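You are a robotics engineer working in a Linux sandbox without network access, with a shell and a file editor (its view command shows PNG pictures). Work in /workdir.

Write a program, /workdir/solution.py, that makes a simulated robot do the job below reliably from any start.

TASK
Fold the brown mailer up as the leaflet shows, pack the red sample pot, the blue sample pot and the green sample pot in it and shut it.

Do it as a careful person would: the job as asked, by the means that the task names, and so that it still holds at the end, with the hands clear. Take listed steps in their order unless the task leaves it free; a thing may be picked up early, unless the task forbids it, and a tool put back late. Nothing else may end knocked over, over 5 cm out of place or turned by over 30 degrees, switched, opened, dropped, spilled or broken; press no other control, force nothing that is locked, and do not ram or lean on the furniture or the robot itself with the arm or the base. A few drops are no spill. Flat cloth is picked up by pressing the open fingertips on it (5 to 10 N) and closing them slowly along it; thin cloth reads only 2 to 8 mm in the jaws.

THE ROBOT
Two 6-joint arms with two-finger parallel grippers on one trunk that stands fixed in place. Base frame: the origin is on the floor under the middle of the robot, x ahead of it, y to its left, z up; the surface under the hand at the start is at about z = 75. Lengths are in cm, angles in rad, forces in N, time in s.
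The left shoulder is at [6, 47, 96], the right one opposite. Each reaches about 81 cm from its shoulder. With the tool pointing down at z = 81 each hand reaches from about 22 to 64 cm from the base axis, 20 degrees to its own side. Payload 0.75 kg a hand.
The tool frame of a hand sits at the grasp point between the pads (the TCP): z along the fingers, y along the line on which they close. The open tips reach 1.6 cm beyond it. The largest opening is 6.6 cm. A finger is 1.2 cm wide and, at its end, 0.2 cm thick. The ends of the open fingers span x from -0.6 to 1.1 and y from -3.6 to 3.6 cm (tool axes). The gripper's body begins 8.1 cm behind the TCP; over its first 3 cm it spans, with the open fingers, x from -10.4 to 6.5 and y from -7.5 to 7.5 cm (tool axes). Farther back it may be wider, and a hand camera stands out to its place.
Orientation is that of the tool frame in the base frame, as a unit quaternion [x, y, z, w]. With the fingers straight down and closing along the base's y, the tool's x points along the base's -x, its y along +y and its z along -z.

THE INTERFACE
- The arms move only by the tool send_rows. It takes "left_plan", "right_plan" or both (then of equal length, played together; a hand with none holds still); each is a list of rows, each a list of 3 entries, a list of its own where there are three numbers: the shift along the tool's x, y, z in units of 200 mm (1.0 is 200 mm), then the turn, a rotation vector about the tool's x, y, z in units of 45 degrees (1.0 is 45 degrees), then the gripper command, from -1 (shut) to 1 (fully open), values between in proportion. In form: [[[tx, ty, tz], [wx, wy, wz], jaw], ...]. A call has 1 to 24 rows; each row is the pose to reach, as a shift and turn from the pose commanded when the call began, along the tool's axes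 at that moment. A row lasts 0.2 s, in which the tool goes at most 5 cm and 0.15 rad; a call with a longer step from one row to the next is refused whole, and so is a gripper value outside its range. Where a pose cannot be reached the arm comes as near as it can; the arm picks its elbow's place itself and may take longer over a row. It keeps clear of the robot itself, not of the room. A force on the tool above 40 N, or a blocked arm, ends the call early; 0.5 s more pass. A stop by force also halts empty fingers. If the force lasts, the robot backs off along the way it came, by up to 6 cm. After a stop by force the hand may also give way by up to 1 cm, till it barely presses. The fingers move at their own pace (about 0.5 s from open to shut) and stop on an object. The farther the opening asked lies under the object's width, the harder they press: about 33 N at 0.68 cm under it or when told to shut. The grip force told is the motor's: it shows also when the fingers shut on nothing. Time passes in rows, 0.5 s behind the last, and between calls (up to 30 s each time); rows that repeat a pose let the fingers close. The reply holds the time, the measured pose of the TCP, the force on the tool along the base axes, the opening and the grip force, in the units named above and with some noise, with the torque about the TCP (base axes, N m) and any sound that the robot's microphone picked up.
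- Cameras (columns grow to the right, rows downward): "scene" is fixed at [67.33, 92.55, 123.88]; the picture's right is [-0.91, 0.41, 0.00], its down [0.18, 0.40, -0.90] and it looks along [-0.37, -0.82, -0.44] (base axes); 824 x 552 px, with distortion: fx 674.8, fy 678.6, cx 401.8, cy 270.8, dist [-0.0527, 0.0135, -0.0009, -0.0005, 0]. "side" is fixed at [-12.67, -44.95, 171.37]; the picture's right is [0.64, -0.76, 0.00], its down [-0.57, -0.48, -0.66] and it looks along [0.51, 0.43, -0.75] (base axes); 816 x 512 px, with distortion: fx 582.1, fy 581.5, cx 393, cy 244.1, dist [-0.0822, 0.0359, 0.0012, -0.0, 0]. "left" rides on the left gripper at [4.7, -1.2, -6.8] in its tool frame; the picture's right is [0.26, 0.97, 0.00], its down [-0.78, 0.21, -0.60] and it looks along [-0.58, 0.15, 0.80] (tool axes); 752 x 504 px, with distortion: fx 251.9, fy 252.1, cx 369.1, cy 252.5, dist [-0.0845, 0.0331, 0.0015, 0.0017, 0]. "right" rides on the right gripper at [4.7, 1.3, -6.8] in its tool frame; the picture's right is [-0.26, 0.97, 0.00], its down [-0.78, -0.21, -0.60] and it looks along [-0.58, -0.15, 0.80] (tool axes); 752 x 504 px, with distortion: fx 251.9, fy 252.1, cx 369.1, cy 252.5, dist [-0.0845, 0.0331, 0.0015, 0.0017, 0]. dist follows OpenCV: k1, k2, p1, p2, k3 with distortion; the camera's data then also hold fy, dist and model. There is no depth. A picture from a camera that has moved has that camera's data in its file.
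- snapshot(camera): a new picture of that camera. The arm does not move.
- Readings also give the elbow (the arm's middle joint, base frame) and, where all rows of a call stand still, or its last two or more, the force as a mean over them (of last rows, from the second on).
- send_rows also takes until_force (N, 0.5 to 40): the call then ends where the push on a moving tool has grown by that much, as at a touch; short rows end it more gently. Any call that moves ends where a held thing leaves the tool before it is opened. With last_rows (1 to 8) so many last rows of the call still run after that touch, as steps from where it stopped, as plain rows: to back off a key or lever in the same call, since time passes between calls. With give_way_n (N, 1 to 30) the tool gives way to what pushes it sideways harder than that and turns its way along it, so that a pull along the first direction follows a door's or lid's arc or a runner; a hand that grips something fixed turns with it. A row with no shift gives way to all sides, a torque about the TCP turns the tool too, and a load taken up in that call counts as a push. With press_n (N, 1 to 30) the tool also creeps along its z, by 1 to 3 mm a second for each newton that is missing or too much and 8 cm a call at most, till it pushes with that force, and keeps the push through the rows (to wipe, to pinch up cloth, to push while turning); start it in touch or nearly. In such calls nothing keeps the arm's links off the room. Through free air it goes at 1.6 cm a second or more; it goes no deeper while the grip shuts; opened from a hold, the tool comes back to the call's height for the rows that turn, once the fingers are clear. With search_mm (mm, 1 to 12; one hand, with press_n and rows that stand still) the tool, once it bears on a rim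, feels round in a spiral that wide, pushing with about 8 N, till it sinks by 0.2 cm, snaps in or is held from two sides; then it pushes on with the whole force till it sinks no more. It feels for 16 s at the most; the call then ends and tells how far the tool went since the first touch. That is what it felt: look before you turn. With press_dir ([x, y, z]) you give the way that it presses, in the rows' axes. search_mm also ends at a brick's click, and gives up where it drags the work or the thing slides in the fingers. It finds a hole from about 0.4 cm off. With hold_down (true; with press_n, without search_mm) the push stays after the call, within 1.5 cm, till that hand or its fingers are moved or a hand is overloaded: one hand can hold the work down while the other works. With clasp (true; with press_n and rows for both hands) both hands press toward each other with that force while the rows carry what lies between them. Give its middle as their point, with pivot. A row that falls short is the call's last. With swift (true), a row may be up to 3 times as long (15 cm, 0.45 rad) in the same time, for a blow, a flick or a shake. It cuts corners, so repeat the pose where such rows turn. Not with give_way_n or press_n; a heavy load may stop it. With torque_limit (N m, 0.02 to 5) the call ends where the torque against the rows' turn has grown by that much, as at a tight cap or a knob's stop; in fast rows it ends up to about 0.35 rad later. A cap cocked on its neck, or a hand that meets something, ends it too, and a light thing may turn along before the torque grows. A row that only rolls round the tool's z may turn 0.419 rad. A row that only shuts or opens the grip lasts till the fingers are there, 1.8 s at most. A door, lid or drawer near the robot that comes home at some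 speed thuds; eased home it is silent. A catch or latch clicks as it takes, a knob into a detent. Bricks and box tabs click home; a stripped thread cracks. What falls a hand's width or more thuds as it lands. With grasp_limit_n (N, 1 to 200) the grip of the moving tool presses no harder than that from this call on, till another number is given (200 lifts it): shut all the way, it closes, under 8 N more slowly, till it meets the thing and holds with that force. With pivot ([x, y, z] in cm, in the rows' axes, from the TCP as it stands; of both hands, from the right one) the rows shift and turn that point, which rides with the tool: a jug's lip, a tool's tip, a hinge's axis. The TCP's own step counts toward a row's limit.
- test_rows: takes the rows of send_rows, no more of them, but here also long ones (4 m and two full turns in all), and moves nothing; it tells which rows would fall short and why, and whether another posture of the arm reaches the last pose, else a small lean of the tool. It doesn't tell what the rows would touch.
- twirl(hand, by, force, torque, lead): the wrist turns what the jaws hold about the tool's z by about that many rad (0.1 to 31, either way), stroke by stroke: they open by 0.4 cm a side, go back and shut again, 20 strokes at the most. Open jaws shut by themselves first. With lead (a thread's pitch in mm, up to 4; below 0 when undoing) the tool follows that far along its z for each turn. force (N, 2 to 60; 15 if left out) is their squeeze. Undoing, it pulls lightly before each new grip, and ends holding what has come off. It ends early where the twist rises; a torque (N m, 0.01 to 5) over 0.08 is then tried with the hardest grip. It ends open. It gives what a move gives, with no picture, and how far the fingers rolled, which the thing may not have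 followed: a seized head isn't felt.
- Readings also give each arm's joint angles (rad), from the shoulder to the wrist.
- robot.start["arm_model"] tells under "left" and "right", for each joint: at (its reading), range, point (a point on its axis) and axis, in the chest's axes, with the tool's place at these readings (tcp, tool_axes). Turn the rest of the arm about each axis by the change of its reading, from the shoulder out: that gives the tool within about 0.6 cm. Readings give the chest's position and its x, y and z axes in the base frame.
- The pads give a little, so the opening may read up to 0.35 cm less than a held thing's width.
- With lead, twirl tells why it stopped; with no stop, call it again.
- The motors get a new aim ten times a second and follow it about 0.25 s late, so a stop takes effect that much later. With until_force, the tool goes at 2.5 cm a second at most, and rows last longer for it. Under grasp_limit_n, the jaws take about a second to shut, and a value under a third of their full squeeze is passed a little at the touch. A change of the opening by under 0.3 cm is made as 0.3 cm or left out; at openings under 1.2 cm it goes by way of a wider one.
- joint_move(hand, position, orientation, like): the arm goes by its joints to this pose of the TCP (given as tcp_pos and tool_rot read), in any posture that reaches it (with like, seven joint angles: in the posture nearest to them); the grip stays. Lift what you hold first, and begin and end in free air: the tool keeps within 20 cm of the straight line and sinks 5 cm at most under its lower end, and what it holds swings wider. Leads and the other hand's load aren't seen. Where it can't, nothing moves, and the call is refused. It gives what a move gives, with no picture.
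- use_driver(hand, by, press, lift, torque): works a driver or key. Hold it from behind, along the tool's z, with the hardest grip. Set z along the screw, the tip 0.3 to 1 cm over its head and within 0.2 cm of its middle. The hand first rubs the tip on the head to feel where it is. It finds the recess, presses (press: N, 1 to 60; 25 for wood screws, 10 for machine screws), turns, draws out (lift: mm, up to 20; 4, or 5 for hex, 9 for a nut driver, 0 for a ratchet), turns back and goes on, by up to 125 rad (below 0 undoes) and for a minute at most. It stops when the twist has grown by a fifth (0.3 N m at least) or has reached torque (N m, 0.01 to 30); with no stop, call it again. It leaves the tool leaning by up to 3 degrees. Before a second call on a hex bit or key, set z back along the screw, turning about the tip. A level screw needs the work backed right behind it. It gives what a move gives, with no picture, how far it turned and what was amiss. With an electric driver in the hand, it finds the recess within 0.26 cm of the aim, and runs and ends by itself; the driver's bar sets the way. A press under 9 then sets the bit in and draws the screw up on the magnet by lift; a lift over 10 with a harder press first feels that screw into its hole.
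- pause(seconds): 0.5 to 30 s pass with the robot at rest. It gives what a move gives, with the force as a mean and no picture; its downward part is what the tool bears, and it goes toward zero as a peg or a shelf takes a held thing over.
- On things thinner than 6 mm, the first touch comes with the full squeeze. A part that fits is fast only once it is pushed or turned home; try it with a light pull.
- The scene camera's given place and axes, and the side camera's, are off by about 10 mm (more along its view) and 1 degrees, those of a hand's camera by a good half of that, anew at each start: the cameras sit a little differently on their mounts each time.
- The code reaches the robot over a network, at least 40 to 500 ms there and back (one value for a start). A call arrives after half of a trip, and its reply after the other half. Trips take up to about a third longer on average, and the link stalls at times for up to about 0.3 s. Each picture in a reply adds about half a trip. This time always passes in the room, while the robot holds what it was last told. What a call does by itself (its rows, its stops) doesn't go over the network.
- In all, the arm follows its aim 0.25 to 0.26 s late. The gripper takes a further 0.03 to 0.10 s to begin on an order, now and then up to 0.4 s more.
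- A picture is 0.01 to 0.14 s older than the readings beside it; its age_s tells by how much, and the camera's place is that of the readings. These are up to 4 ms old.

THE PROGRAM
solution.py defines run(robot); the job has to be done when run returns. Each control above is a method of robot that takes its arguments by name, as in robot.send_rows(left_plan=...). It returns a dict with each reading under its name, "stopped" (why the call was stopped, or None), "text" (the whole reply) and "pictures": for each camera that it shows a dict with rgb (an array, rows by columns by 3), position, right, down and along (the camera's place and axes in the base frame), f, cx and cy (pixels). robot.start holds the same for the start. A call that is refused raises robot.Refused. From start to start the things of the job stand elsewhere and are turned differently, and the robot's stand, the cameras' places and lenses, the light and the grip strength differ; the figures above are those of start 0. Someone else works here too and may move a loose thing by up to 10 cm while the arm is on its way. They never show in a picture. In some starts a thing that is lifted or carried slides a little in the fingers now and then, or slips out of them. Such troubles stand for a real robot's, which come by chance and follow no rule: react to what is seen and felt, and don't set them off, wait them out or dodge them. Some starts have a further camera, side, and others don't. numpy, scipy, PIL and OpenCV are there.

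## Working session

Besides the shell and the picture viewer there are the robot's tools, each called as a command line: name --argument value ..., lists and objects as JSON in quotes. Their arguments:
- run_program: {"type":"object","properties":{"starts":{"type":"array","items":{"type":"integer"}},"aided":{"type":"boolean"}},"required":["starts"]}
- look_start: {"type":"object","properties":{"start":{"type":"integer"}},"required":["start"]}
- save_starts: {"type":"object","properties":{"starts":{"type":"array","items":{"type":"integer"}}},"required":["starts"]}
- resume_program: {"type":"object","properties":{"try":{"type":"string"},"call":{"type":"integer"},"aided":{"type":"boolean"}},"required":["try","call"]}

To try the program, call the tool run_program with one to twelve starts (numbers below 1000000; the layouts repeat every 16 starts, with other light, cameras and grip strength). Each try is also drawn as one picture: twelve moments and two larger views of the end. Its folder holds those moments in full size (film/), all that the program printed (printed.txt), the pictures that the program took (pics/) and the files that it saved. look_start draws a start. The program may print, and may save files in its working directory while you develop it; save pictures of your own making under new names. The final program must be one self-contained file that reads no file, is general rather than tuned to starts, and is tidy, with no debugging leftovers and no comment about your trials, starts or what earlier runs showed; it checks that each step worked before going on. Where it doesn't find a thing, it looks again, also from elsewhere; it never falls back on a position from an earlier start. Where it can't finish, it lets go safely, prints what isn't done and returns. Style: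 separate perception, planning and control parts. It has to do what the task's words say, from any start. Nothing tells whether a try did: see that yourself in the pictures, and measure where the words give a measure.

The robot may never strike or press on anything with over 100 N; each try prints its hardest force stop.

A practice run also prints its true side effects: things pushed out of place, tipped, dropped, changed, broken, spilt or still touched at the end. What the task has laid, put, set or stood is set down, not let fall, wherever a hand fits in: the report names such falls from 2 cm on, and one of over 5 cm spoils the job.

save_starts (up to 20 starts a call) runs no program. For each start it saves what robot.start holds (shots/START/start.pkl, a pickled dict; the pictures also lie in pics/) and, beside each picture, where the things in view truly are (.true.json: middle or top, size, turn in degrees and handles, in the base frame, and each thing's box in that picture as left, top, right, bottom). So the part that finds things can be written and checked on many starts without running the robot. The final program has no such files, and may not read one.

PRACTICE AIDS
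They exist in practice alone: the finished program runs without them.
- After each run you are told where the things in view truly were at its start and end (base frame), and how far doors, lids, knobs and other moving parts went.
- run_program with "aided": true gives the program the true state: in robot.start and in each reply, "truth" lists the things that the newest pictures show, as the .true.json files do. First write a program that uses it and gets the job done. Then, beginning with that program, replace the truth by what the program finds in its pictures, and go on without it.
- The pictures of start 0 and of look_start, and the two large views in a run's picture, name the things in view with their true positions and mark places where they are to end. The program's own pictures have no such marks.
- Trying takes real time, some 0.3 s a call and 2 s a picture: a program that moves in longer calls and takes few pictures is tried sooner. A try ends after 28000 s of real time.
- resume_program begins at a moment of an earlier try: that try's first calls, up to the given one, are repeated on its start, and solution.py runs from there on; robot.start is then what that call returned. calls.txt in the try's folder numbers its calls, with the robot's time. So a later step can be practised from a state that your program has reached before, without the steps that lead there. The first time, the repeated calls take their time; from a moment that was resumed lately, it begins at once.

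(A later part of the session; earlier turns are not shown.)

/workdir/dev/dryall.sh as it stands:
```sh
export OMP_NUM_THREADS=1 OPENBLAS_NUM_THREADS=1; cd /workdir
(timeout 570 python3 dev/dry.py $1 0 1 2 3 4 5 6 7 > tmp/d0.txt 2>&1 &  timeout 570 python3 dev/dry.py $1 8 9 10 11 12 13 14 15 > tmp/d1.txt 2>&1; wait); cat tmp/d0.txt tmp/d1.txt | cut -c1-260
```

```bash
cd /workdir; sed -n 1,360p src/f_job.py
```

```text
# ======================================================================================
# The job
# ======================================================================================

class Job:
    PARKING = {"left": (27, 46, 99), "right": (27, -20, 101)}

    def __init__(self, robot):
        self.link = Link(robot)
        self.hands = self.link.hands
        self.left, self.right = self.hands.values()
        self.room, self.holder, self.held_at, self.shapes = Room(self.hands), None, None, [{}]

    @property
    def mailer(self):
        return self.room.mailer

    def hand_on(self, side):
        return self.hands[SIDE_NAMES[side]]

    def steps(self):
        steps = [("find the mailer", self.calibrate), ("find the pots", self.find_pots)]
        steps += [(f"raise the {wall} wall", partial(self.raise_wall, end)) for end, wall in END_NAMES.items()]
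        for side in (-1, 1):
            steps += [(f"fold the {ear_name(end, side)} in", partial(self.fold_ear, end, side)) for end in END_NAMES]
            steps += [(f"fold and lock the {SIDE_NAMES[side]} wall", partial(self.lock_side, side))]
        steps += [(f"pack the {colour} pot", partial(self.pack, colour)) for colour in COLOURS]
        return steps + [("fold the tuck flap and the wings", self.fold_flaps), ("shut the lid", self.shut)]

    def attempt(self, step, tries=4):
        """Does a step, and after a trouble clears the hands, looks anew and tries again."""
        for count in range(tries):
            try:
                if count and self.room.board is not None:
                    self.look(self.left)
                    self.find_pots()
                step()
                return True
            except Trouble as trouble:
                print(f"Trouble: {trouble}.")
                self.clear_hands()
        return False

    # ---- getting about

    def travel(self, hand, q, width=OPEN):
        if abs(hand.way.width - width) > 0.05:
            hand.change(width=width, rest=2)
        for posture in self.room.route(hand, q, width):
            for leg in straight_legs(hand.arm, hand.q, posture):
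                hand.jump(leg)

    def begin(self, hand, *paths):
        """Brings the hand to the start of the first of these paths for which there is room; gives that path."""
        others, best = hand.other().balls(), (None, -0.2, None)
        for ways in paths:
            q, margin = self.room.best_posture(hand, ways, others)
            if margin > best[1]:
                best = (q, margin + 0.3, ways)
            if margin > 0.6:
                break
        q, _, ways = best
        if q is None:
            raise Trouble(f"the {hand.name} arm has no room for its path")
        self.travel(hand, q, ways[0].width)
        hand.trim()
        return ways

    def reach(self, hand, *paths):
        """Brings the hand exactly to the second way of one of these paths; gives the rest of that path."""
        ways = self.begin(hand, *paths)
        hand.follow(ways[1:2], step=1.0)
        hand.settle()
        return ways[2:]

    def park(self, hand):
        q = hand.posture(pose(leaning(0, 0), self.PARKING[hand.name]), np.array([0, 0, 2, 0, 1, 0]))
        if np.abs(q - hand.q).max() > 0.05:
            self.travel(hand, q)

    def let_go(self, hand, distance=6.0):
        """Eases off, opens the fingers and draws them straight back."""
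        hand.follow([Way(hand.tip(), hand.way.width)])
        hand.change(width=max(min(hand.width() + 3.3, OPEN), hand.way.width), rest=3)
        if hand is self.holder:
            self.holder = None
        hand.draw_back(distance)

    def clear_hands(self):
        """Sets the mailer down, lets go of it and takes both hands away, as far as that can be done."""
        if self.mailer is None:
            return
        for hand in sorted(self.hands.values(), key=lambda hand: hand is self.holder):
            if hand is self.holder:
                with suppress(Trouble):
                    self.carry(self.room.resting_place(self.mailer.place))
            if self.room.free_gap(hand, hand.width())(hand.joints()) < 1.5:
                try:
                    self.let_go(hand)
                except Trouble:
                    with suppress(Trouble):
                        hand.shift(6 * UP)
        self.holder, self.room.mailer = None, self.mailer.placed(set_down(self.mailer.place))
        for hand in self.hands.values():
            with suppress(Trouble):
                self.park(hand)

    # ---- finding things

    def view(self, hand):
        view = self.link.view(hand.name)
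        view.camera = hand.tip() @ hand.mount
        return view.hide(self.room.blinds(hand, hand.balls()))

    def view_from(self, hand, points, azimuths, leans, distances, attempt=0):
        """A picture of the points from the nearest fit viewpoint, or from a later one on a new attempt."""
        options = self.room.viewpoints(hand, points, azimuths, leans, distances, 32)
        if not options:
            raise Trouble(f"the {hand.name} hand finds no viewpoint")
        options.sort(key=lambda option: np.abs(option[1] - hand.q).sum() - 15 * option[0])
        self.travel(hand, options[min(8 * attempt, len(options) - 1)][1])
        self.link.wait(0.5)
        return self.view(hand)

    def find_blank(self):
        """Finds the flat blank roughly, in any camera."""
        for camera in ("scene", *HANDS, "scene"):
            view = self.link.view(camera).hide(np.vstack([hand.balls()[FINGER_BALLS:] for hand in self.hands.values()
                                                          if hand.name != camera]))
            guess = search_mailer(view, Mailer(on_table(38, 15, 0)), span=28, turn=180, step=2.0)
            fit = fit_mailer([view], guess, camera_slack=sigmas_of(1, 2))
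            if fit.match > 0.85 and fit.edges > 80:
                self.room.mailer = fit.mailer
                return
        raise Trouble("the mailer is not in sight")

    def calibrate(self):
        """Finds the cameras' mounts and the joints' offsets, with the flat blank as a target."""
        self.find_blank()
        for hand in self.hands.values():
            mount = find_mount(self.view(hand), hand.mount, hand.width())
            self.park(hand)
            mount = find_mount(self.view(hand), hand.mount, hand.width()) if mount is None else mount
            if mount is None:
                raise Trouble(f"the {hand.name} camera does not show its fingers")
            hand.mount = mount
        shots = [shot for hand in (self.right, self.left) for shot in self.shoot_blank(hand)]
        offsets, place, misfits = fit_offsets({n: h.arm for n, h in self.hands.items()}, shots, self.mailer.place)
        if misfits.max() > 2.5:
            raise Trouble("the pictures of the blank do not agree")
        for name, hand in self.hands.items():
            hand.calibrate(offsets[name])
        self.room.mailer = Mailer(place)
        corner = at_height(66 * np.transpose(cos_sin(np.arange(30, 61, 3))), TAPS_HEIGHT)
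        self.room.cooler = find_cooler(self.view_from(self.left, corner, (-15, 35), (50, 70), (28, 34)))

    def shoot_blank(self, hand):
        target, shots = self.mailer.point(4, 0, 0), []
        azimuths = (-150, 50) if hand is self.left else (0, 130)
        options = self.room.viewpoints(hand, self.mailer.points()[::20], azimuths, (0, 50), (26, 34), 80)
        for q in telling_postures(hand, [q for _, q in options], target, 9):
            self.travel(hand, q)
            self.link.wait(0.5)
            camera = locate_camera(self.view(hand), self.mailer)
            if camera is not None:
                shots.append((hand.name, hand.readings(), camera @ inverse(hand.mount)))
            if len(shots) == 5:
                self.park(hand)
                return shots
        raise Trouble(f"the {hand.name} camera does not see the blank well")

    def spot_pot(self, view, colour, near, half):
        """Notes where a pot stands, if the picture shows it."""
        found = find_pot(view, colour, near, near[2], half)
        found = None if found is None else find_pot(view, colour, found, self.room.pot_top(found)[2], 4)
        if found is not None:
            self.room.pots[colour] = found
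        return found is not None

    def find_pots(self):
        """Finds the pots that are not yet packed and the board that they stand on."""
        wanted = [colour for colour in COLOURS if not self.room.packed(colour)]
        if not wanted:
            return
        known = [self.room.pots[colour] for colour in wanted if colour in self.room.pots]
        target = np.mean(known, 0) if known else np.array([37.0, -12.0, TABLE + BOARD + POT_HEIGHT])
        around, missing = at_height(14 * np.transpose(cos_sin(np.arange(0, 360, 15))), 0), set(wanted)
        for attempt in range(5):
            view = self.view_from(self.right, target + around, (-30, 110), (0, 15), (26, 34), attempt)
            seen = [colour for colour in wanted if self.spot_pot(view, colour, target, 28)]
            missing -= set(seen)
            if seen:
                target = np.mean([self.room.pots[colour] for colour in seen], 0)
                board = find_board(view, [self.room.pots[colour] for colour in seen])
                self.room.board = self.room.board if board is None else board
            if not missing and self.room.board is not None:
                for colour in seen:
                    self.spot_pot(view, colour, self.room.pots[colour], 4)
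                return self.park(self.right)
        raise Trouble("the pots are not all in sight")

    def expect(self, *shapes):
        """Notes the shapes that the next look may find, the likeliest first."""
        self.shapes = list(shapes)

    def look(self, hand, azimuths=(-150, -30), leans=(10, 40)):
        """Measures where the mailer stands and how far the creases in question are folded."""
        self.room.mailer, turn = self.mailer.folded(self.shapes[0]), heading_of(self.mailer.place)
        hinges = {name: 4 for name, angle in self.mailer.angles.items() if 15 < angle < 80 or name in END_NAMES.values()}
        hinges |= {name: 15 for shape in self.shapes for name in shape}
        telling = [self.mailer.points([name])[::5] for name in self.shapes[0]]
        points = np.vstack([self.mailer.points()[::20], *telling])
        for attempt in range(4):
            view = self.view_from(hand, points, np.add(azimuths, turn), leans, (27, 34), attempt)
            fit = recognise(view, [self.mailer.folded(shape) for shape in self.shapes], hinges,
                            HELD if self.holder else STANDING)
            if fit.match > 0.95 and fit.edges > 50:
                self.room.mailer, self.shapes = fit.mailer, [{}]
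                return
        raise Trouble("the mailer does not look as it should")

    def look_from(self, side):
        self.look(self.hand_on(side), (-70 * side, -20 * side), (25, 55))

    # ---- the front and back walls

    def drag(self, goal):
        """Slides the flat blank toward a place under the left hand's open fingertips."""
        hand, places = self.left, self.room.drag_leg(goal)
        path = self.room.drag_path(hand, places)
        self.begin(hand, [Way(shifted(path[0], 4 * UP)), *map(Way, path)])
        hand.shift(-3 * UP)
        hand.touch_down(1.0, 2)
        sunk = UP * (hand.way.pose[2, 3] - path[0][2, 3])
        self.room.mailer = self.mailer.placed(places[-1])
        hand.rub([hand.way] * 4 + dragging([shifted(T, sunk) for T in path]), 6)
        hand.rub(subdivide(hand.way, [Way(shifted(hand.way.pose, hand.error() * [1, 1, 0]))], 0.5, 1), 6)
        hand.let_up()

    def tow(self, goal):
        """Slides the mailer to a place by its upright lid."""
        hand, places = self.left, self.room.slide_route(goal)
        holds = [lid_hold(1, lean) for lean in (75, 65, 85)]
        ways = self.reach(hand, *([*placed(self.upright_lid(), hold), *(Way(place @ hold[-1].pose, 0.0) for place in places),
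                                   *placed(goal, hold[:1])] for hold in holds))
        if hand.grip() < 0.1:
            raise Trouble("the fingers missed the lid")
        self.room.mailer = self.mailer.placed(goal).folded({"back": 88})
        hand.follow([Way(shifted(way.pose, 0.3 * UP), 0.0) for way in ways[:-1]], step=0.8, turn=0.04)
        hand.settle(0.2)
        hand.shift(-0.3 * UP)
        self.let_go(hand, 8.5)

    def slide(self, liked, work):
        """Slides the mailer till it lies where the work has room; gives the hold for that work."""
        for count in range(12):
            goal, hold = self.room.choose_place(liked, self.mailer.angles, work, staying=0.3 + 0.12 * count)
            if max(apart(goal, self.mailer.place)) < 0.05:
                return hold
            (self.tow if self.mailer.angles["back"] > 60 else self.drag)(goal)
            self.look(self.left)
        raise Trouble("the mailer does not slide to its place")

    def pin(self, hold):
        ways = self.begin(self.right, placed(self.mailer.place, hold))
        self.right.follow([Way(shifted(ways[-1].pose, UP))])
        self.right.touch_down(1.0, 20)

    def lift_ear(self, end):
        """Lifts a flat left ear by its edge and holds it till it stays half up."""
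        hand, outward, ear = self.left, self.mailer.direction(0, 1, 0), ear_name(end, 1)
        arc = placed(self.mailer.place, [ear_lift(end, angle) for angle in range(0, 96, 5)])
        start = shifted(arc[0].pose, 0.8 * outward)
        self.begin(hand, [Way(shifted(start, 4 * UP)), *arc])
        self.expect({ear: 50}, {ear: 25}, {ear: 0})
        hand.follow([Way(shifted(start, UP))])
        hand.touch_down(1.0, 0.5)
        hand.shift(-0.9 * outward, step=0.1, push=arc[0].push - 0.3 * UP)
        met = hand.tip()[:3, 3] - arc[0].pose[:3, 3]
        arc = [way._replace(pose=shifted(way.pose, met)) for way in arc]
        hand.follow(arc, step=0.4)
        self.link.wait(6)
        hand.follow(eased(arc[15:9:-1]))
        hand.shift(2 * outward)
        hand.shift(6 * UP)
        self.look(hand)

    def swing_wall(self, end):
        hand, wall, ear, twin = self.left, END_NAMES[end], ear_name(end, 1), ear_name(end, -1)
        place, angles = self.mailer.place, self.mailer.angles
        swing, back = (placed(place, ways) for ways in (wall_swing(end, angles[wall]), wall_return(end)))
        grasps = [[ear_grasp(end, angles[wall], angles[ear] + off, out, 3) for out in (5, 0)] for off in (0, -6, 6, -11, 11)]
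        self.reach(hand, *([*placed(place, grasp), *swing, *back] for grasp in grasps))
        self.expect({wall: 86, ear: 6, twin: -15}, *({wall: a, ear: e, twin: 0} for a in (0, 30, 60) for e in (10, 45)))
        if hand.grip() < 0.12:
            raise Trouble(f"the fingers missed the {ear}")
        hand.follow(swing, step=1.0, turn=0.08)
        self.link.wait(25)
        hand.follow(back[:-2], step=1.0)
        self.link.wait(3)
        hand.follow(back[-2:-1])
        hand.change(width=4, rest=3)
        hand.follow(back[-1:])

    def raise_wall(self, end):
        """Folds the front or back wall up by its left ear, while the right hand pins the blank down."""
        wall, ear = END_NAMES[end], ear_name(end, 1)
        paths = [[ear_grasp(end, 0, 50, out=4.5, width=3), ear_grasp(end, 0, 50), *wall_swing(end, 0), *wall_return(end)],
                 [ear_lift(end, angle) for angle in (0, 45, 95)]]
        towing = [lid_hold(1)] if self.mailer.angles["back"] > 60 else []
        if self.mailer.angles[wall] < 70:
            work = Work(self.right, strip_holds(), self.left, paths, towing)
            self.pin(self.slide((37, 18, 0) if end > 0 else (43, 19, -10), work))
            self.look(self.left)
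            for _ in range(3):
                if self.mailer.angles[ear] + self.mailer.angles[wall] < 35:
                    self.lift_ear(end)
            if self.mailer.angles[ear] + self.mailer.angles[wall] < 35:
                raise Trouble(f"the {ear} does not come up")
            self.swing_wall(end)
            self.right.let_up()
            self.park(self.right)
            self.look(self.left)
        if self.mailer.angles[wall] < 70:
            raise Trouble(f"the {wall} wall does not stay up")

    # ---- holding and carrying the mailer by its front wall

    def take_hold(self, hand, hold, goal):
        """Takes the front wall between the fingers, in a posture that serves at the goal too."""
        self.reach(hand, [*placed(self.mailer.place, hold), Way(goal @ hold[-1].pose, 0.0)])
        if not 0.1 < hand.grip() < 0.7:
            raise Trouble("the fingers missed the front wall")
        self.holder = hand

    def carrying(self, goal):
        """The holder's path with the mailer to a place, just clear of the table."""
        grip = inverse(self.mailer.place) @ self.holder.way.pose
        grip[:3, :3] = fingers_along(grip[:3, 2] * [0, 1, 1], grip[:3, 1] * [1, 0, 0])
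        return [Way(shifted(place, 0.7 * UP) @ grip, 0.0) for place in (self.mailer.place, *self.room.slide_route(goal), goal)]

    def carry(self, goal):
        hand = self.holder
        hand.follow(self.carrying(goal), step=1.2, turn=0.06)
        hand.settle(0.2)
        hand.shift(-0.8 * UP, step=0.3)
        if goal[2, 3] > TABLE + 0.5:
            hand.settle(0.35)
        self.room.mailer, self.held_at = self.mailer.placed(goal), goal
        if hand.width() < 0.1:
            self.holder = None
            raise Trouble("the mailer slipped out of the fingers")

    def put_down(self, spot):
        """Sets the held mailer down at a spot or, where its hand cannot get there, close to where it is."""
        hand = self.holder
        reachable = self.room.margin(hand, self.carrying(spot), hand.q, None) > -0.2
        self.carry(spot if reachable else self.room.resting_place(self.mailer.place))
        self.let_go(hand)
        self.room.mailer = self.mailer.folded(lying_flat(self.mailer.angles))
```

```bash
cd /workdir; sed -n 360,700p src/f_job.py
```

```text
        self.room.mailer = self.mailer.folded(lying_flat(self.mailer.angles))

    def move_to(self, spot):
        """Brings the standing mailer to a spot on the table, with a hand and a hold that have room at both places."""
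        def margin(option):
            hand, hold = option
            path = [*placed(self.mailer.place, hold), Way(spot @ hold[-1].pose, 0.0)]
            return min(self.room.best_posture(hand, path)[1], card_gap(hold, self.mailer.angles), 0.6)
        hand, hold = max(((self.hand_on(side), hold) for side in SIDE_NAMES
                          for hold in balanced_holds(side) + aside_holds(side)), key=margin)
        self.park(hand.other())
        self.take_hold(hand, hold, spot)
        self.put_down(spot)

    def hold_at(self, side, hold, goal, bent):
        """Has the other hand hold the mailer at a place for work on this side."""
        hand, worker = self.hand_on(-side), self.hand_on(side)
        if self.holder:
            self.put_down(self.room.resting_place(goal))
        if self.room.best_posture(hand, placed(self.mailer.place, hold))[1] < 0.3:
            self.move_to(self.room.resting_place(goal))
        self.park(worker)
        self.take_hold(hand, hold, goal)
        self.carry(goal)
        self.room.mailer = self.mailer.folded(bent)
        self.check_hold(side)

    def check_hold(self, side):
        """Looks at the held mailer from this side, and puts it right where it has slid in the fingers.

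        That its back hangs a little lower than its front does no harm."""
        def astray():
            return np.abs(difference(self.mailer.place, self.held_at) / [1.2, 1.2, 1.0, 0.06, 0.15, 0.07]).max()
        self.look_from(side)
        if astray() > 1:
            self.carry(self.held_at)
            self.look_from(side)
        if astray() > 2:
            raise Trouble("the mailer does not follow the hand that holds it")

    # ---- the side walls

    def tip_up(self, side):
        """Raises this side of the mailer off the table, so that the hand there gets at its ears and under its strip."""
        if self.holder is self.hand_on(-side) and self.mailer.direction(0, side, 0)[2] > 0.12:
            return
        shape, (tilt, bent) = self.mailer.angles, tipping(side, self.mailer.angles)
        paths = [ear_fold(end, side, shape[wall]) for end, wall in END_NAMES.items()]
        work = Work(self.hand_on(-side), balanced_holds(-side), self.hand_on(side), [*paths, strip_raise(side)])
        place, hold = self.room.choose_place((37, 17, 0), shape | bent, work, tilt)
        self.hold_at(side, hold, place, bent)

    def pinch_flap(self, hand, ways, width):
        """Pushes a flap over and pinches it toward its panel."""
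        hand.insist([*ways, *[Way(ways[-1].pose, width)] * 2], hand.other(), 4)

    @staticmethod
    def leave_flap(hand, ways):
        """Opens the fingers and follows the flap back till it stands free."""
        widest = int(np.argmax([way.width for way in ways]))
        hand.follow(eased(ways[-1:]), rest=2)
        hand.follow(eased(ways[-2:widest - 1:-1]), step=0.5)
        hand.draw_back(5)

    def push_ear(self, end, side):
        """The back wall is kept leaning out a little, so that its ear does not rub on the base."""
        hand, wall, ear = self.hand_on(side), END_NAMES[end], ear_name(end, side)
        angle = min(self.mailer.angles[wall], 84 if end > 0 else 90)
        ways = self.reach(hand, *(placed(self.mailer.place, ear_fold(end, side, angle, lean)) for lean in (64, 60, 56)))
        self.room.mailer = self.mailer.folded({wall: 88})
        self.expect({ear: 92}, {ear: 60}, {ear: 25})
        self.pinch_flap(hand, ways, 1.2)
        self.link.wait(8)
        self.leave_flap(hand, ways)
        self.check_hold(side)

    def fold_ear(self, end, side):
        ear = ear_name(end, side)
        for _ in range(3):
            if self.mailer.angles[ear] < 80:
                self.tip_up(side)
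                self.push_ear(end, side)
        if self.mailer.angles[ear] < 70:
            raise Trouble(f"the {ear} does not stay folded")

    def raise_strip(self, side):
        hand = self.hand_on(side)
        self.tip_up(side)
        ways = self.reach(hand, *(placed(self.mailer.place, strip_raise(side, lean)) for lean in (70, 66, 74)))
        self.expect(*(strip_shape(side, *angles) for angles in ((53, 80), (25, 35), (0, 0))))
        hand.follow(ways, step=1.0)
        self.link.wait(10)
        hand.follow(eased(ways[-2:2:-1]), step=1.0)
        hand.shift(self.mailer.direction(0, 4 * side, 1))
        self.look_from(side)

    def lower_side(self, side):
        """Sets this side down on the table; the right wall leans toward its hand, which is at the end of its reach."""
        shape, paths = self.mailer.angles | lying_flat(self.mailer.angles), [strip_grasp(side)]
        if not self.mailer.stands(side):
            paths.append(strip_roll(side, *self.mailer.strip(side), tilt=20))
        work = Work(self.hand_on(-side), aside_holds(-side), self.hand_on(side), paths)
        tilt = turn_about(np.array([0, -STRIP_HINGE, 0]), [1, 0, 0], 9 if side < 0 else 0)
        place, hold = self.room.choose_place((35, 16, 10) if side < 0 else (38, 16, 0), shape, work, tilt)
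        self.hold_at(side, hold, place, {})

    def right_back_wall(self):
        """A back wall that leans outward lifts its ear into the way of the side wall."""
        ways = self.reach(self.right, placed(self.mailer.place, wall_righting(self.mailer.angles["back"])))
        self.right.follow(ways, step=0.6)
        self.room.mailer = self.mailer.folded({"back": 88})

    def latched(self):
        """Whether both tabs of the wall in hand have been heard to click home."""
        return self.link.clicks >= 2

    def roll_strip(self, side):
        """Rolls the raised strip over, and waits for its creases to yield before the tabs meet the base."""
        hand, strip = self.hand_on(side), self.mailer.strip(side)
        ways = self.reach(hand, *(placed(self.mailer.place, strip_roll(side, *strip, tilt)) for tilt in (27, 20, 35)))
        self.expect(*(strip_shape(side, *angles) for angles in ((90, 270), (52, 158), (53, 84))))
        hand.insist(ways[:-2], self.holder, 4)
        self.link.wait(8)
        hand.insist(ways[-2:], self.holder, 4)

    def grasp_strip(self, side):
        hand = self.hand_on(side)
        hand.follow(self.reach(hand, placed(self.mailer.place, strip_grasp(side))), step=0.8)
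        self.expect(*(strip_shape(side, *angles) for angles in ((90, 270), (52, 158))))

    def seat_tabs(self, hand):
        """Pinches the inner wall against the outer one, then draws it down till its tabs click into their slots.

        Where the wall jams on the base, the fingers take it anew lower down."""
        def height():
            return apply(inverse(self.mailer.place), hand.tip()[:3, 3])[2]
        hand.follow([Way(hand.tip(), 0.0, 2 * UP)], rest=5)
        for _ in range(3):
            if hand.width() > PINCHED:
                hand.follow([Way(hand.tip(), hand.width() + 1.3)], rest=2)
                hand.shift(-np.clip(height() - 1.5, 0, 0.8) * UP, step=0.3, push=-4 * UP)
                hand.change(width=0.0, rest=2)
                hand.follow([Way(hand.tip(), 0.0, 2 * UP)], rest=4)
        try:
            hand.squeeze(10)
            for force in (8, 12, 16, 16):
                if not self.latched() and height() > 0.8 and hand.width() < PINCHED + 0.05:
                    hand.follow([Way(hand.tip(), 0.0, -force * UP)], rest=6)
            hand.follow([Way(hand.tip(), 0.0, -3 * UP)])
        finally:
            hand.squeeze(200, 3.0)
        self.let_go(hand)

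    def lock_side(self, side):
        """Folds the outer wall up and rolls the inner wall over the ears into its slots."""
        for _ in range(4):
            if self.latched():
                break
            if self.mailer.strip(side)[0] < 35:
                self.raise_strip(side)
                continue
            self.lower_side(side)
            if self.mailer.stands(side):
                self.grasp_strip(side)
            else:
                if side < 0 and self.mailer.angles["back"] < 84:
                    self.right_back_wall()
                self.roll_strip(side)
            self.seat_tabs(self.hand_on(side))
            self.look_from(side)
        if not self.latched():
            raise Trouble(f"the tabs of the {SIDE_NAMES[side]} wall do not click home")
        self.room.mailer, self.link.clicks = self.mailer.folded(strip_shape(side, 90, 270)), 0

    # ---- the pots

    def make_room(self):
        """Leaves the tray standing free where the hands have room to pack and shut it."""
        unheld = [setting_down(pot_release(colour)) for colour in COLOURS]
        work = Work(self.right, [wing_fold(-1) + lid_hold(-1, 72, 3.1)[-1:]], self.left, [tuck_roll(), wing_fold(1)],
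                    [*unheld, shutting(tray_shape() | {"tuck": 72})])
        liked = (37, max(17, self.room.board[:, 1].max() + 17), 5)
        place, _ = self.room.without(*COLOURS).choose_place(liked, self.mailer.angles, work,
                                                            staying=0.3 if self.holder else 0.9)
        if self.holder or max(apart(place, self.mailer.place)) > 0.03:
            inside = {colour: apply(inverse(self.mailer.place), self.room.pots.pop(colour))
                      for colour in COLOURS if self.room.packed(colour)}
            if self.holder:
                self.put_down(place)
            if max(apart(place, self.mailer.place)) > 0.03:
                self.move_to(place)
            self.park(self.right)
            self.look(self.left)
            self.room.pots |= {colour: self.mailer.point(*pot) for colour, pot in inside.items()}

    def take_pot(self, hand, colour, ways):
        """Looks at the pot from just above it and takes it; False if it stands elsewhere by now."""
        planned = self.room.pots[colour]
        self.travel(hand, self.room.without(colour).best_posture(hand, ways)[0], POT_OPENING)
        hand.trim()
        hand.settle()
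        if not self.spot_pot(self.view(hand), colour, planned, 14):
            raise Trouble(f"the {colour} pot is not where it was")
        moved = self.room.pots[colour] - planned
        if np.linalg.norm(moved) > 1.2:
            return False
        hand.follow([Way(shifted(way.pose, moved), way.width) for way in ways[:2]], step=1.0)
        hand.settle()
        if not 3.2 < hand.grip() < 4.2:
            raise Trouble(f"the fingers missed the {colour} pot")
        return True

    def put_pot(self, hand, colour, release, rise):
        """Carries the held pot over and sets it down; where that fails, puts it back."""
        trail = [hand.way.pose, shifted(hand.way.pose, rise * UP)]
        del self.room.pots[colour]
        try:
            hand.follow([Way(trail[-1], 0.0)], step=1.0)
            route = self.room.pot_route(hand, release)
            hand.follow([Way(T, 0.0) for T in route], step=1.6, turn=0.08)
            trail += route
            if hand.width() < 3.2:
                raise Trouble(f"the {colour} pot slipped out of the fingers")
            hand.settle()
            if hand is self.left and not self.mailer_stays(hand):
                raise Trouble("the mailer has been moved")
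            hand.follow([Way(shifted(release, UP), 0.0)], step=1.0)
            hand.settle()
        except Trouble:
            hand.follow([Way(T, 0.0) for T in trail[::-1]], step=1.2, turn=0.08)
            raise
        else:
            hand.shift(-1.15 * UP, step=0.25)
        finally:
            self.room.pots[colour] = self.room.pot_top(hand.tip()[:3, 3])
            hand.change(width=POT_LOOSE, rest=3)
            hand.shift(7 * UP, step=1.0)

    def mailer_stays(self, hand):
        """Whether the mailer, seen past a held pot, is still where it was."""
        fit = fit_mailer([self.view(hand).hide(np.array([[*hand.tip()[:3, 3], 3.0]]))], self.mailer)
        return fit.match > 0.85 and apart(fit.mailer.place, self.mailer.place)[0] < 0.8

    def pack(self, colour):
        """The left hand packs the pot; one that it cannot reach is first set nearer by the right hand."""
        self.make_room()
        for _ in range(5):
            if self.room.packed(colour):
                return
            hand, ways = self.room.choose_transfer(colour)
            self.park(hand.other())
            if self.take_pot(hand, colour, ways):
                self.put_pot(hand, colour, ways[-1].pose, 8.0 if hand is self.left else 1.8)
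                if not self.spot_pot(self.view(hand), colour, self.room.pots[colour], 8):
                    raise Trouble(f"the {colour} pot is not where it was set down")
        raise Trouble(f"the {colour} pot does not get into the mailer")

    # ---- the lid

    def upright_lid(self):
        return self.mailer.carrying("lid", {"back": 90, "lid": 0})

    def roll_tuck(self):
        hand = self.left
        ways = self.reach(hand, *(placed(self.upright_lid(), tuck_roll(lean)) for lean in (84, 76, 92)))
        if hand.grip() < 0.1:
            raise Trouble("the fingers missed the tuck flap")
        hand.follow(ways[:-4], step=1.0)
        self.link.wait(10)
        hand.follow(ways[-4:-1], step=1.0)
        self.let_go(hand, 4)
        self.room.mailer = self.mailer.folded({"tuck": 72})

    def fold_wing(self, side):
        """Pinches a wing against the lid and presses the mailer down by it; gives the way back."""
        hand = self.hand_on(side)
        ways = self.reach(hand, *(placed(self.upright_lid(), wing_fold(side, lean)) for lean in (72, 64, 80)))
        self.room.mailer = self.mailer.folded({part_name(side, "wing"): 100})
        self.pinch_flap(hand, ways, 0.9)
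        if hand.grip() < 0.1:
            raise Trouble(f"the {part_name(side, 'wing')} is not between the fingers")
        hand.change(push=-8 * UP)
        return ways

    def fold_flaps(self):
        """Folds the tuck flap and the wings; one hand always holds the lid for the other."""
        self.make_room()
        self.expect({"lid": 0})
        self.look(self.left)
        wings, angles = [part_name(side, "wing") for side in SIDE_NAMES], self.mailer.angles
        self.expect(*({"lid": 0, "tuck": tuck, wings[0]: left, wings[1]: right}
                      for tuck in (72, 0) for left in (100, 0) for right in (100, 0)))
        if angles[wings[1]] > 30:
            self.fold_wing(-1)
        else:
            self.reach(self.right, *(placed(self.upright_lid(), lid_hold(-1, lean, 3.1)) for lean in (75, 65, 85)))
            if self.right.grip() < 0.1:
                raise Trouble("the fingers missed the lid")
            self.right.change(push=-8 * UP)
        if angles["tuck"] < 55:
            self.roll_tuck()
        left_way = self.fold_wing(1)
        self.let_go(self.right, 10.5)
        right_way = self.fold_wing(-1)
        self.link.wait(10)
        self.leave_flap(self.left, left_way)
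        self.leave_flap(self.right, right_way)
        self.park(self.right)
        self.look_from(1)
        if self.mailer.angles["tuck"] < 55 or min(self.mailer.angles[wing] for wing in wings) < 80:
            raise Trouble("the lid's flaps do not stay folded")

    def shut(self):
        hand, angles = self.left, self.mailer.angles
        ways = self.reach(hand, placed(self.mailer.place, shutting(angles)))
        self.expect(*({"back": 90, "lid": lid, "tuck": tuck} for lid, tuck in ((90, 90), (70, 95), (45, 72), (20, 72))))
        hand.follow(ways, step=0.5, turn=0.06)
        self.link.wait(25)
        hand.let_up()
        self.look(hand, (-110, -50), (60, 72))
        if self.mailer.angles["lid"] < 83:
            raise Trouble("the lid does not stay shut")
        self.park(hand)


def run(robot):
    job = Job(robot)
    steps = job.steps()
    for index, (_, step) in enumerate(steps):
        if not job.attempt(step):
            print("Not done: " + "; ".join(name for name, _ in steps[index:]) + ".")
            return
    print("The mailer is folded, packed and shut.")
```

```bash
cd /workdir; time bash dev/dryall.sh 1
```

```text
0 t=1250 cpu=43 ddtH 
1 t=1221 cpu=21 dt 
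2 t=861 cpu=22 dt  
  s10 no hand gets the red pot to the mailer pack at [38. 16. -2.] 
  s10 no hand gets the red pot to the mailer pack at [38. 16. -2.] 
  s10 no hand gets the red pot to the mailer pack at [38. 15. -2.] 
  GAVE UP
3 t=1249 cpu=16 dtG 
4 t=98 cpu=28   
  s2 no room to work on the mailer raise_wall>slide at [30. 18. 65.] 
  s2 no room to work on the mailer raise_wall>slide at [30. 19. 66.] 
  s2 no room to work on the mailer raise_wall>slide at [30. 19. 66.] 
  GAVE UP
5 t=1280 cpu=31 dtH 
6 t=1174 cpu=14 dt 
7 t=1553 cpu=37 ddtGHHH  
  s9 the tabs of the left wall do not click home  at [38. 12. 25.]
8 t=1354 cpu=40 ddtHH 
9 t=1441 cpu=21 ddtHGG  
  s6 the tabs of the right wall do not click home  at [33. 15.  7.]
10 t=1156 cpu=17 dt 
11 t=1212 cpu=21 dt 
12 t=1353 cpu=31 tHH 
13 t=1215 cpu=22 dt 
14 t=1250 cpu=17 dtG 
15 t=1468 cpu=42 ddtHHH  
  s9 the tabs of the left wall do not click home  at [38. 13. 26.]
real	3m35.502s
user	7m6.033s
sys	0m0.370s
```

```bash
cd /workdir; sed -n 1,340p src/d_plan.py
```

```text
# ======================================================================================
# Planning
# ======================================================================================

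# One station of a hand's path: its tip frame, its opening and the force it should give there.
Way = namedtuple("Way", "pose width push", defaults=(OPEN, np.zeros(3)))
# One hand keeps the mailer in one of the holds while the other follows the paths; the unheld ones need no hold.
Work = namedtuple("Work", "holder holds worker paths unheld", defaults=((),))
POT_GRIP, POT_OPENING, POT_LOOSE = 1.8, 5.6, 4.6


def placed(place, ways):
    """Ways given in the mailer's frame, in the base frame."""
    return [Way(place @ way.pose, way.width, place[:3, :3] @ way.push) for way in ways]


def eased(ways):
    return [Way(way.pose, way.width) for way in ways]


def between(a, b, share):
    return Way(blend(a.pose, b.pose, share), a.width + share * (b.width - a.width), a.push + share * (b.push - a.push))


def subdivide(first, ways, step, turn):
    """The path from first through the ways, in steps no longer than these (cm, rad)."""
    steps = []
    for a, b in zip([first, *ways], ways):
        distance, angle = apart(a.pose, b.pose)
        count = int(max(1, np.ceil(distance / step), np.ceil(angle / turn)))
        steps += [between(a, b, (i + 1) / count) for i in range(count)]
    return steps


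def shortest_route(nodes, weights, passable):
    """The cheapest chain of passable links from the first node to the second, or None."""
    nodes = np.array(nodes)
    costs = np.linalg.norm((nodes[:, None] - nodes[None]) * weights, axis=2)
    costs += 0.1 * costs[0, 1] + 1e-6
    checked = set()
    for _ in range(600):
        lengths, before = dijkstra(costs, indices=0, return_predecessors=True)
        if np.isinf(lengths[1]):
            break
        chain = [1]
        while chain[0]:
            chain.insert(0, before[chain[0]])
        for link in zip(chain, chain[1:]):
            if link not in checked and not passable(*nodes[list(link)]):
                costs[link] = costs[link[::-1]] = np.inf
                break
            checked.add(link)
        else:
            return list(nodes[chain[1:]])
    return None


def level_route(start, goal, gap):
    """Spots (x, y, heading) that lead from start to goal with room to spare, as gap tells it."""
    ends, weights = np.array([start, goal]), np.array([1, 1, 0.35])
    rooms = np.array([gap(end) for end in ends])

    def clear(spot):
        away = np.linalg.norm((ends - spot) * weights, axis=1)
        return gap(spot) > min(2.0, *(rooms + 0.2 * away - 0.4))

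    def passable(a, b):
        return all(map(clear, np.linspace(a, b, int(np.linalg.norm((b - a) * weights)) + 2)))

    if passable(*ends):
        return list(ends)
    chance = np.random.default_rng(0)
    for spread in (4, 8):
        nodes = start + (goal - start) * chance.uniform(size=(150, 1)) + chance.normal(size=(150, 3)) * [spread, spread, 12]
        route = shortest_route([*ends, *filter(clear, nodes)], weights, passable)
        if route:
            return [start, *route]
    raise Trouble("no free way over the table")


def halfway(start, goal):
    """A posture near the middle between two in which the wrist is not stretched out."""
    return max((start + (goal - start) * share for share in (0.5, 0.4, 0.6, 0.3, 0.7)),
               key=lambda q: min(abs(q[4]), BENT_WRIST))


def straight_legs(arm, start, goal):
    """A move of the joints, cut into legs on which the tool swings little from its straight line."""
    path = np.array([apply(arm.forward(q), -TIP[:3, 3]) for q in np.linspace(start, goal, 9)])
    swing = np.linalg.norm(path - np.linspace(path[0], path[-1], 9), axis=1).max()
    if swing < 12 and path[:, 2].min() > min(path[0, 2], path[-1, 2]) - 3 and np.abs(goal - start).max() < 2.2:
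        return [goal]
    middle = halfway(start, goal)
    return straight_legs(arm, start, middle) + straight_legs(arm, middle, goal)


def platform_gap(balls, slack=0.5):
    """How far the spheres are from the robot's platform; the robot itself keeps the big parts farther off."""
    x, _, z, r = balls.T
    gaps = np.hypot(np.maximum(x - PLATFORM_FRONT, 0), np.maximum(z - PLATFORM_TOP, 0)) - r
    return (gaps - np.where(r > 2.4, max(slack, 2.2), slack)).min()


class Room:
    """What is known to stand on the table, and how the arms keep clear of it."""
    FAR, NEAR, ENOUGH = 67.0, 67.0, 1.5
    cooler = None

    def __init__(self, hands):
        self.hands = hands
        self.mailer, self.board, self.pots = None, None, {}

    def cooler_gaps(self, points):
        """How far the points are from the water cooler, a box with a bowed front."""
        if self.cooler is None:
            return np.full(len(points), np.inf)
        x, y, z = apply(inverse(self.cooler), points).T
        return np.max([np.hypot(np.minimum(x - 18.5, 0), y) - 21.5, np.abs(y) - 12.5, z - 27], 0)

    def fixed_gap(self, balls, fingers=True):
        """How far the spheres are from the table, the robot's platform, the pots and the things beyond them."""
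        x, y, z, r = balls.T
        solid = np.ones(len(r), bool) if fingers else r > 1
        gaps = [(z - r - TABLE)[solid], platform_gap(balls), self.cooler_gaps(balls[:, :3]) - r]
        for pot in self.pots.values():
            beside = np.maximum(np.hypot(x - pot[0], y - pot[1]) - POT_RADIUS, 0)
            gaps.append(np.hypot(beside, np.maximum(z - pot[2], 0)) - r)
        edge = -25 if self.board is None else self.board[:, 1].mean() - 22
        gaps.append(np.linalg.norm(np.maximum([39 - x, y - edge, z - TABLE - 28], 0), axis=0) - r)
        return min(gap.min() for gap in gaps)

    @staticmethod
    def ball_gap(balls, others):
        return (cdist(balls[:, :3], others[:, :3]) - balls[:, 3:] - others[:, 3]).min()

    def free_gap(self, hand, width, alone=False):
        """A function that tells how far the arm is from everything in a posture; alone, the other arm doesn't count."""
        others, card = hand.other().balls(), cKDTree(self.mailer.points())

        def gap(q):
            balls = hand.arm.balls(q, width)
            return min(self.fixed_gap(balls), np.inf if alone else self.ball_gap(balls, others) - 0.5,
                       (card.query(balls[:, :3])[0] - balls[:, 3]).min() - 0.4)
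        return gap

    def route(self, hand, goal, width):
        """Postures that lead the arm to the goal through free air, with as much room to spare as can be had."""
        arm, gap = hand.arm, self.free_gap(hand, width)
        ends = [(arm.forward(q)[:3, 3], gap(q)) for q in (hand.q, goal)]
        farthest = np.max([(self.FAR, self.NEAR), arm.extent(hand.q) + 1, arm.extent(goal) + 1], 0)

        def clear(q, care):
            tip = arm.forward(q)[:3, 3]
            needed = min(4 * care, *(room - 0.3 + 0.2 * care * np.linalg.norm(tip - end) for end, room in ends))
            return gap(q) > needed and np.all(arm.extent(q) < farthest + 5 * (1 - care))

        def passable(a, b, care):
            count = int(np.abs(b - a) @ [55, 50, 45, 14, 22, 12] / 3) + 2
            return all(clear(a + (b - a) * share, care) for share in (np.arange(1, count) * 0.618) % 1)

        if passable(hand.q, goal, 1.0):
            return [goal]
        nodes, chance = [], np.random.default_rng(0)
        for q in (hand.q, goal):
            T = arm.forward(q)
            for rise, back in ((6, 0), (12, 0), (22, 0), (0, 7), (6, 7), (14, 10)):
                nodes += arm.postures(shifted(T, rise * UP - back * T[:3, 2]))
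            for lift, bend in ((0.2, 0.1), (0.5, 0.45), (0.8, 0.7), (1.1, 0.9), (0.8, 0.3), (1.3, 0.7)):
                nodes += [np.r_[q[:3] + [0, -lift, bend], wrist[3:]] for wrist in (hand.q, goal)]
        for spread, care in ((0.5, 1.0), (1.0, 0.85), (1.0, 0.65), (1.5, 0.4)):
            shares = chance.uniform(size=(60, 1))
            nodes += list(hand.q + (goal - hand.q) * shares + [0, -0.25, -0.15, 0, 0, 0]
                          + spread * chance.normal(size=(60, 6)) * [0.3, 0.35, 0.35, 0.5, 0.5, 0.5])
            free = [q for q in nodes if hand.within_limits(q) > 0.05 and abs(q[4]) > BENT_WRIST and clear(q, care)]
            route = shortest_route([hand.q, goal, *free], np.array([2, 2, 2, 1, 1, 0.7]), partial(passable, care=care))
            if route:
                return route
        raise Trouble(f"no free way for the {hand.name} arm")

    def margin(self, hand, ways, q, others, slack=0.0):
        """The least margin (cm) to obstacles and joint limits on a path begun in posture q."""
        least, last, ahead = np.inf, ways[0], [ways[0], *subdivide(ways[0], ways[1:], 5.0, 0.3)]
        while ahead:
            following = hand.posture(ahead[0].pose, q)
            if following is None:
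                return -np.inf
            if np.abs(following - q).max() > 0.6:
                if np.max(np.divide(apart(last.pose, ahead[0].pose), (1.5, 0.09))) < 1:
                    return -np.inf
                ahead.insert(0, between(last, ahead[0], 0.5))
                continue
            q, last = following, ahead.pop(0)
            balls = hand.arm.balls(q, last.width)
            least = min(least, 15 * hand.within_limits(q), 7 * abs(q[4]) - 0.5, 5 * (q[2] - BENT_ELBOW),
                        self.fixed_gap(balls, fingers=False), platform_gap(balls, slack),
                        self.FAR - np.max(balls[:, 0] + balls[:, 3]),
                        np.inf if others is None else self.ball_gap(balls, others))
        return least

    def best_posture(self, hand, ways, others=None, slack=0.0):
        """The posture in which to begin a path, and the path's margin."""
        options = [(q, self.margin(hand, ways, q, others, slack)) for q in hand.arm.postures(ways[0].pose)]

        def merit(option):
            q, margin = option
            return min(margin, self.ENOUGH) - 0.02 * np.abs(q - hand.q).sum() - 0.3 * max(abs(q[3]), abs(q[5]), 2.1)
        return max(options, key=merit, default=(None, -np.inf))

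    def footprint_gap(self, angles):
        """A function that tells how far the mailer, so folded, is from the other things at any place."""
        local = Mailer(np.eye(4), angles).points()[::2]
        things = [at_height(polygon_grid(self.board, 0.8), TABLE + BOARD)]
        things += [pot + [*np.multiply(cos_sin(a), POT_RADIUS), -z] for pot in self.pots.values()
                   if not self.in_mailer(pot) for a in range(0, 360, 30) for z in (0, 1.5)]
        tree = cKDTree(np.vstack(things))

        def gap(place):
            x, y, z = (points := apply(place, local)).T
            high = z > TABLE + 2
            return min(tree.query(points, distance_upper_bound=6)[0].min() - 0.4, self.FAR + 4 - x.max(),
                       np.min(x[high] - PLATFORM_FRONT, initial=np.inf), x.min() - 12, self.cooler_gaps(points).min())
        return gap

    def work_margin(self, place, work, hold, needed):
        """The least margin of a piece of work with the mailer at about this place; ends early below needed."""
        taking = [*placed(set_down(place), hold), Way(place @ hold[-1].pose, hold[-1].width)]
        q, least = self.best_posture(work.holder, taking, slack=self.ENOUGH)
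        if least < needed:
            return least
        holding = work.holder.arm.balls(work.holder.posture(place @ hold[-1].pose, q), hold[-1].width)
        for path, others in [*((path, holding) for path in work.paths), *((path, None) for path in work.unheld)]:
            least = min(least, self.best_posture(work.worker, placed(place, path), others, self.ENOUGH)[1])
            if least < needed:
                break
        return least

    def resting_place(self, near):
        """The nearest place at which the mailer can stand flat on the table, clear of the other things."""
        gap = self.footprint_gap(self.mailer.angles | lying_flat(self.mailer.angles))
        shifts = sorted(((dx, dy, 0) for dx in range(-6, 7) for dy in range(-4, 13)), key=np.linalg.norm)
        return next((place for shift in shifts if gap(place := on_table(*spot_of(near) + shift)) > 0.8), set_down(near))

    def choose_place(self, liked, shape, work, tilt=np.eye(4), staying=0.3):
        """The place and the hold that leave the work enough margin, near the liked (x, y, heading).

        The mailer stays where it is unless another place is better by staying."""
        gap, here = self.footprint_gap(shape), spot_of(self.mailer.place)

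        def cost(spot):
            return 0.04 * np.linalg.norm((spot - liked) * [1, 1, 0.3]) - staying * (spot is here)

        def best_of(spots, best):
            for spot in sorted(spots, key=cost):
                needed, place = max(best[0] + cost(spot), 0.0), on_table(*spot) @ tilt
                if needed >= self.ENOUGH:
                    break
                free = min(self.ENOUGH, gap(place))
                for hold in work.holds if free > max(needed, 0.5) else []:
                    margin = min(free, self.work_margin(place, work, hold, needed))
                    if margin > needed:
                        best, needed = (margin - cost(spot), spot, hold), margin
            return best
        coarse = product(range(-8, 9, 2), np.arange(-9, 17, 1.5), range(-28, 29, 7))
        best = best_of([here, *np.add(liked, list(coarse))], (-np.inf, None, None))
        if best[1] is None:
            raise Trouble("no room to work on the mailer")
        if best[1] is not here:
            best = best_of(best[1] + np.multiply(list(product((-1, 0, 1), repeat=3)), (1, 0.75, 3.5)), best)
        return on_table(*best[1]) @ tilt, best[2]

    def slide_route(self, goal):
        """Places through which the mailer slides to the goal without meeting the other things.

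        It goes tipped as it is at that end of the way at which it is tipped more."""
        gap, tipped = self.footprint_gap(self.mailer.angles), min(self.mailer.place, goal, key=lambda T: T[2, 2])
        tilt = inverse(set_down(tipped)) @ tipped
        spots = level_route(spot_of(self.mailer.place), spot_of(goal), lambda spot: gap(on_table(*spot) @ tilt))
        return [on_table(*spot) @ tilt for spot in spots]

    def drag_leg(self, goal):
        """The first places of a slide, as far as the blank may go unwatched: it strays by a share of its way."""
        gap, (start, *places) = self.footprint_gap(self.mailer.angles), self.slide_route(goal)
        leg, count = [start], 0
        for place in places:
            for step in subdivide(Way(leg[-1]), [Way(place)], 1.0, 0.04):
                count += 1
                if count > max(4, 3 * gap(step.pose)):
                    return [*leg, step.pose]
            leg.append(place)
        return leg

    def drag_path(self, hand, places):
        """The tip poses that drag the blank through these places, from the spot on it that leaves most room.

        Close to its shoulder the arm is too stiff to press gently."""
        middle, options = blend(places[0], places[-1], 0.5), []
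        for spots, best in ((TURNING_SPOTS, self.ENOUGH), (SLIDING_SPOTS, 0.2)):
            for press in drag_presses(hand.arm, middle, spots):
                path = [place @ press for place in places]
                margin = self.best_posture(hand, [Way(T) for T in (shifted(path[0], 4 * UP), *path)])[1]
                reach = min(np.linalg.norm(T[:2, 3] - hand.arm.shoulder[:2]) for T in path)
                options.append((min(margin, card_gap([Way(press)], self.mailer.angles), 0.3 * (reach - 28), best), path))
        return max(options, key=lambda option: option[0])[1]

    def pot_route(self, hand, goal):
        """Tip poses that take a held pot upright, at its present height, to above the goal."""
        start, free = hand.way.pose, self.free_gap(hand, 2 * POT_RADIUS)

        def tip(spot):
            return pose(rot_z(np.radians(spot[2])) @ start[:3, :3], [*spot[:2], start[2, 3]])

        def gap(spot):
            q = hand.posture(tip(spot), hand.q)
            return -np.inf if q is None or abs(q[4]) < 0.15 else free(q)
        turn = np.degrees(difference(goal, start)[5])
        return [tip(spot) for spot in level_route(np.r_[start[:2, 3], 0], np.r_[goal[:2, 3], turn], gap)]

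    def in_mailer(self, point):
        u, v, _ = apply(inverse(self.mailer.place), point)
        return abs(u) < HALF_DEPTH and abs(v) < HALF_WIDTH

    def packed(self, colour):
        return colour in self.pots and self.in_mailer(self.pots[colour])

    def pot_top(self, point):
        """The middle of the lid of a pot that stands at this point: in the mailer, on the board or on the table."""
        floor = CARD if self.in_mailer([*point[:2], TABLE]) else BOARD if self.depth_in_board(point) > 0 else 0
        return np.array([*point[:2], TABLE + floor + POT_HEIGHT])

    def without(self, *colours):
        """The room as it is once these pots are out of the way."""
        room = copy(self)
        room.pots = {name: pot for name, pot in self.pots.items() if name not in colours}
        return room

    def depth_in_board(self, point):
        return -np.inf if self.board is None else cv2.pointPolygonTest(
            np.float32(self.board), tuple(map(float, point[:2])), True)

    def transfer(self, hand, pot, releases, needed):
```

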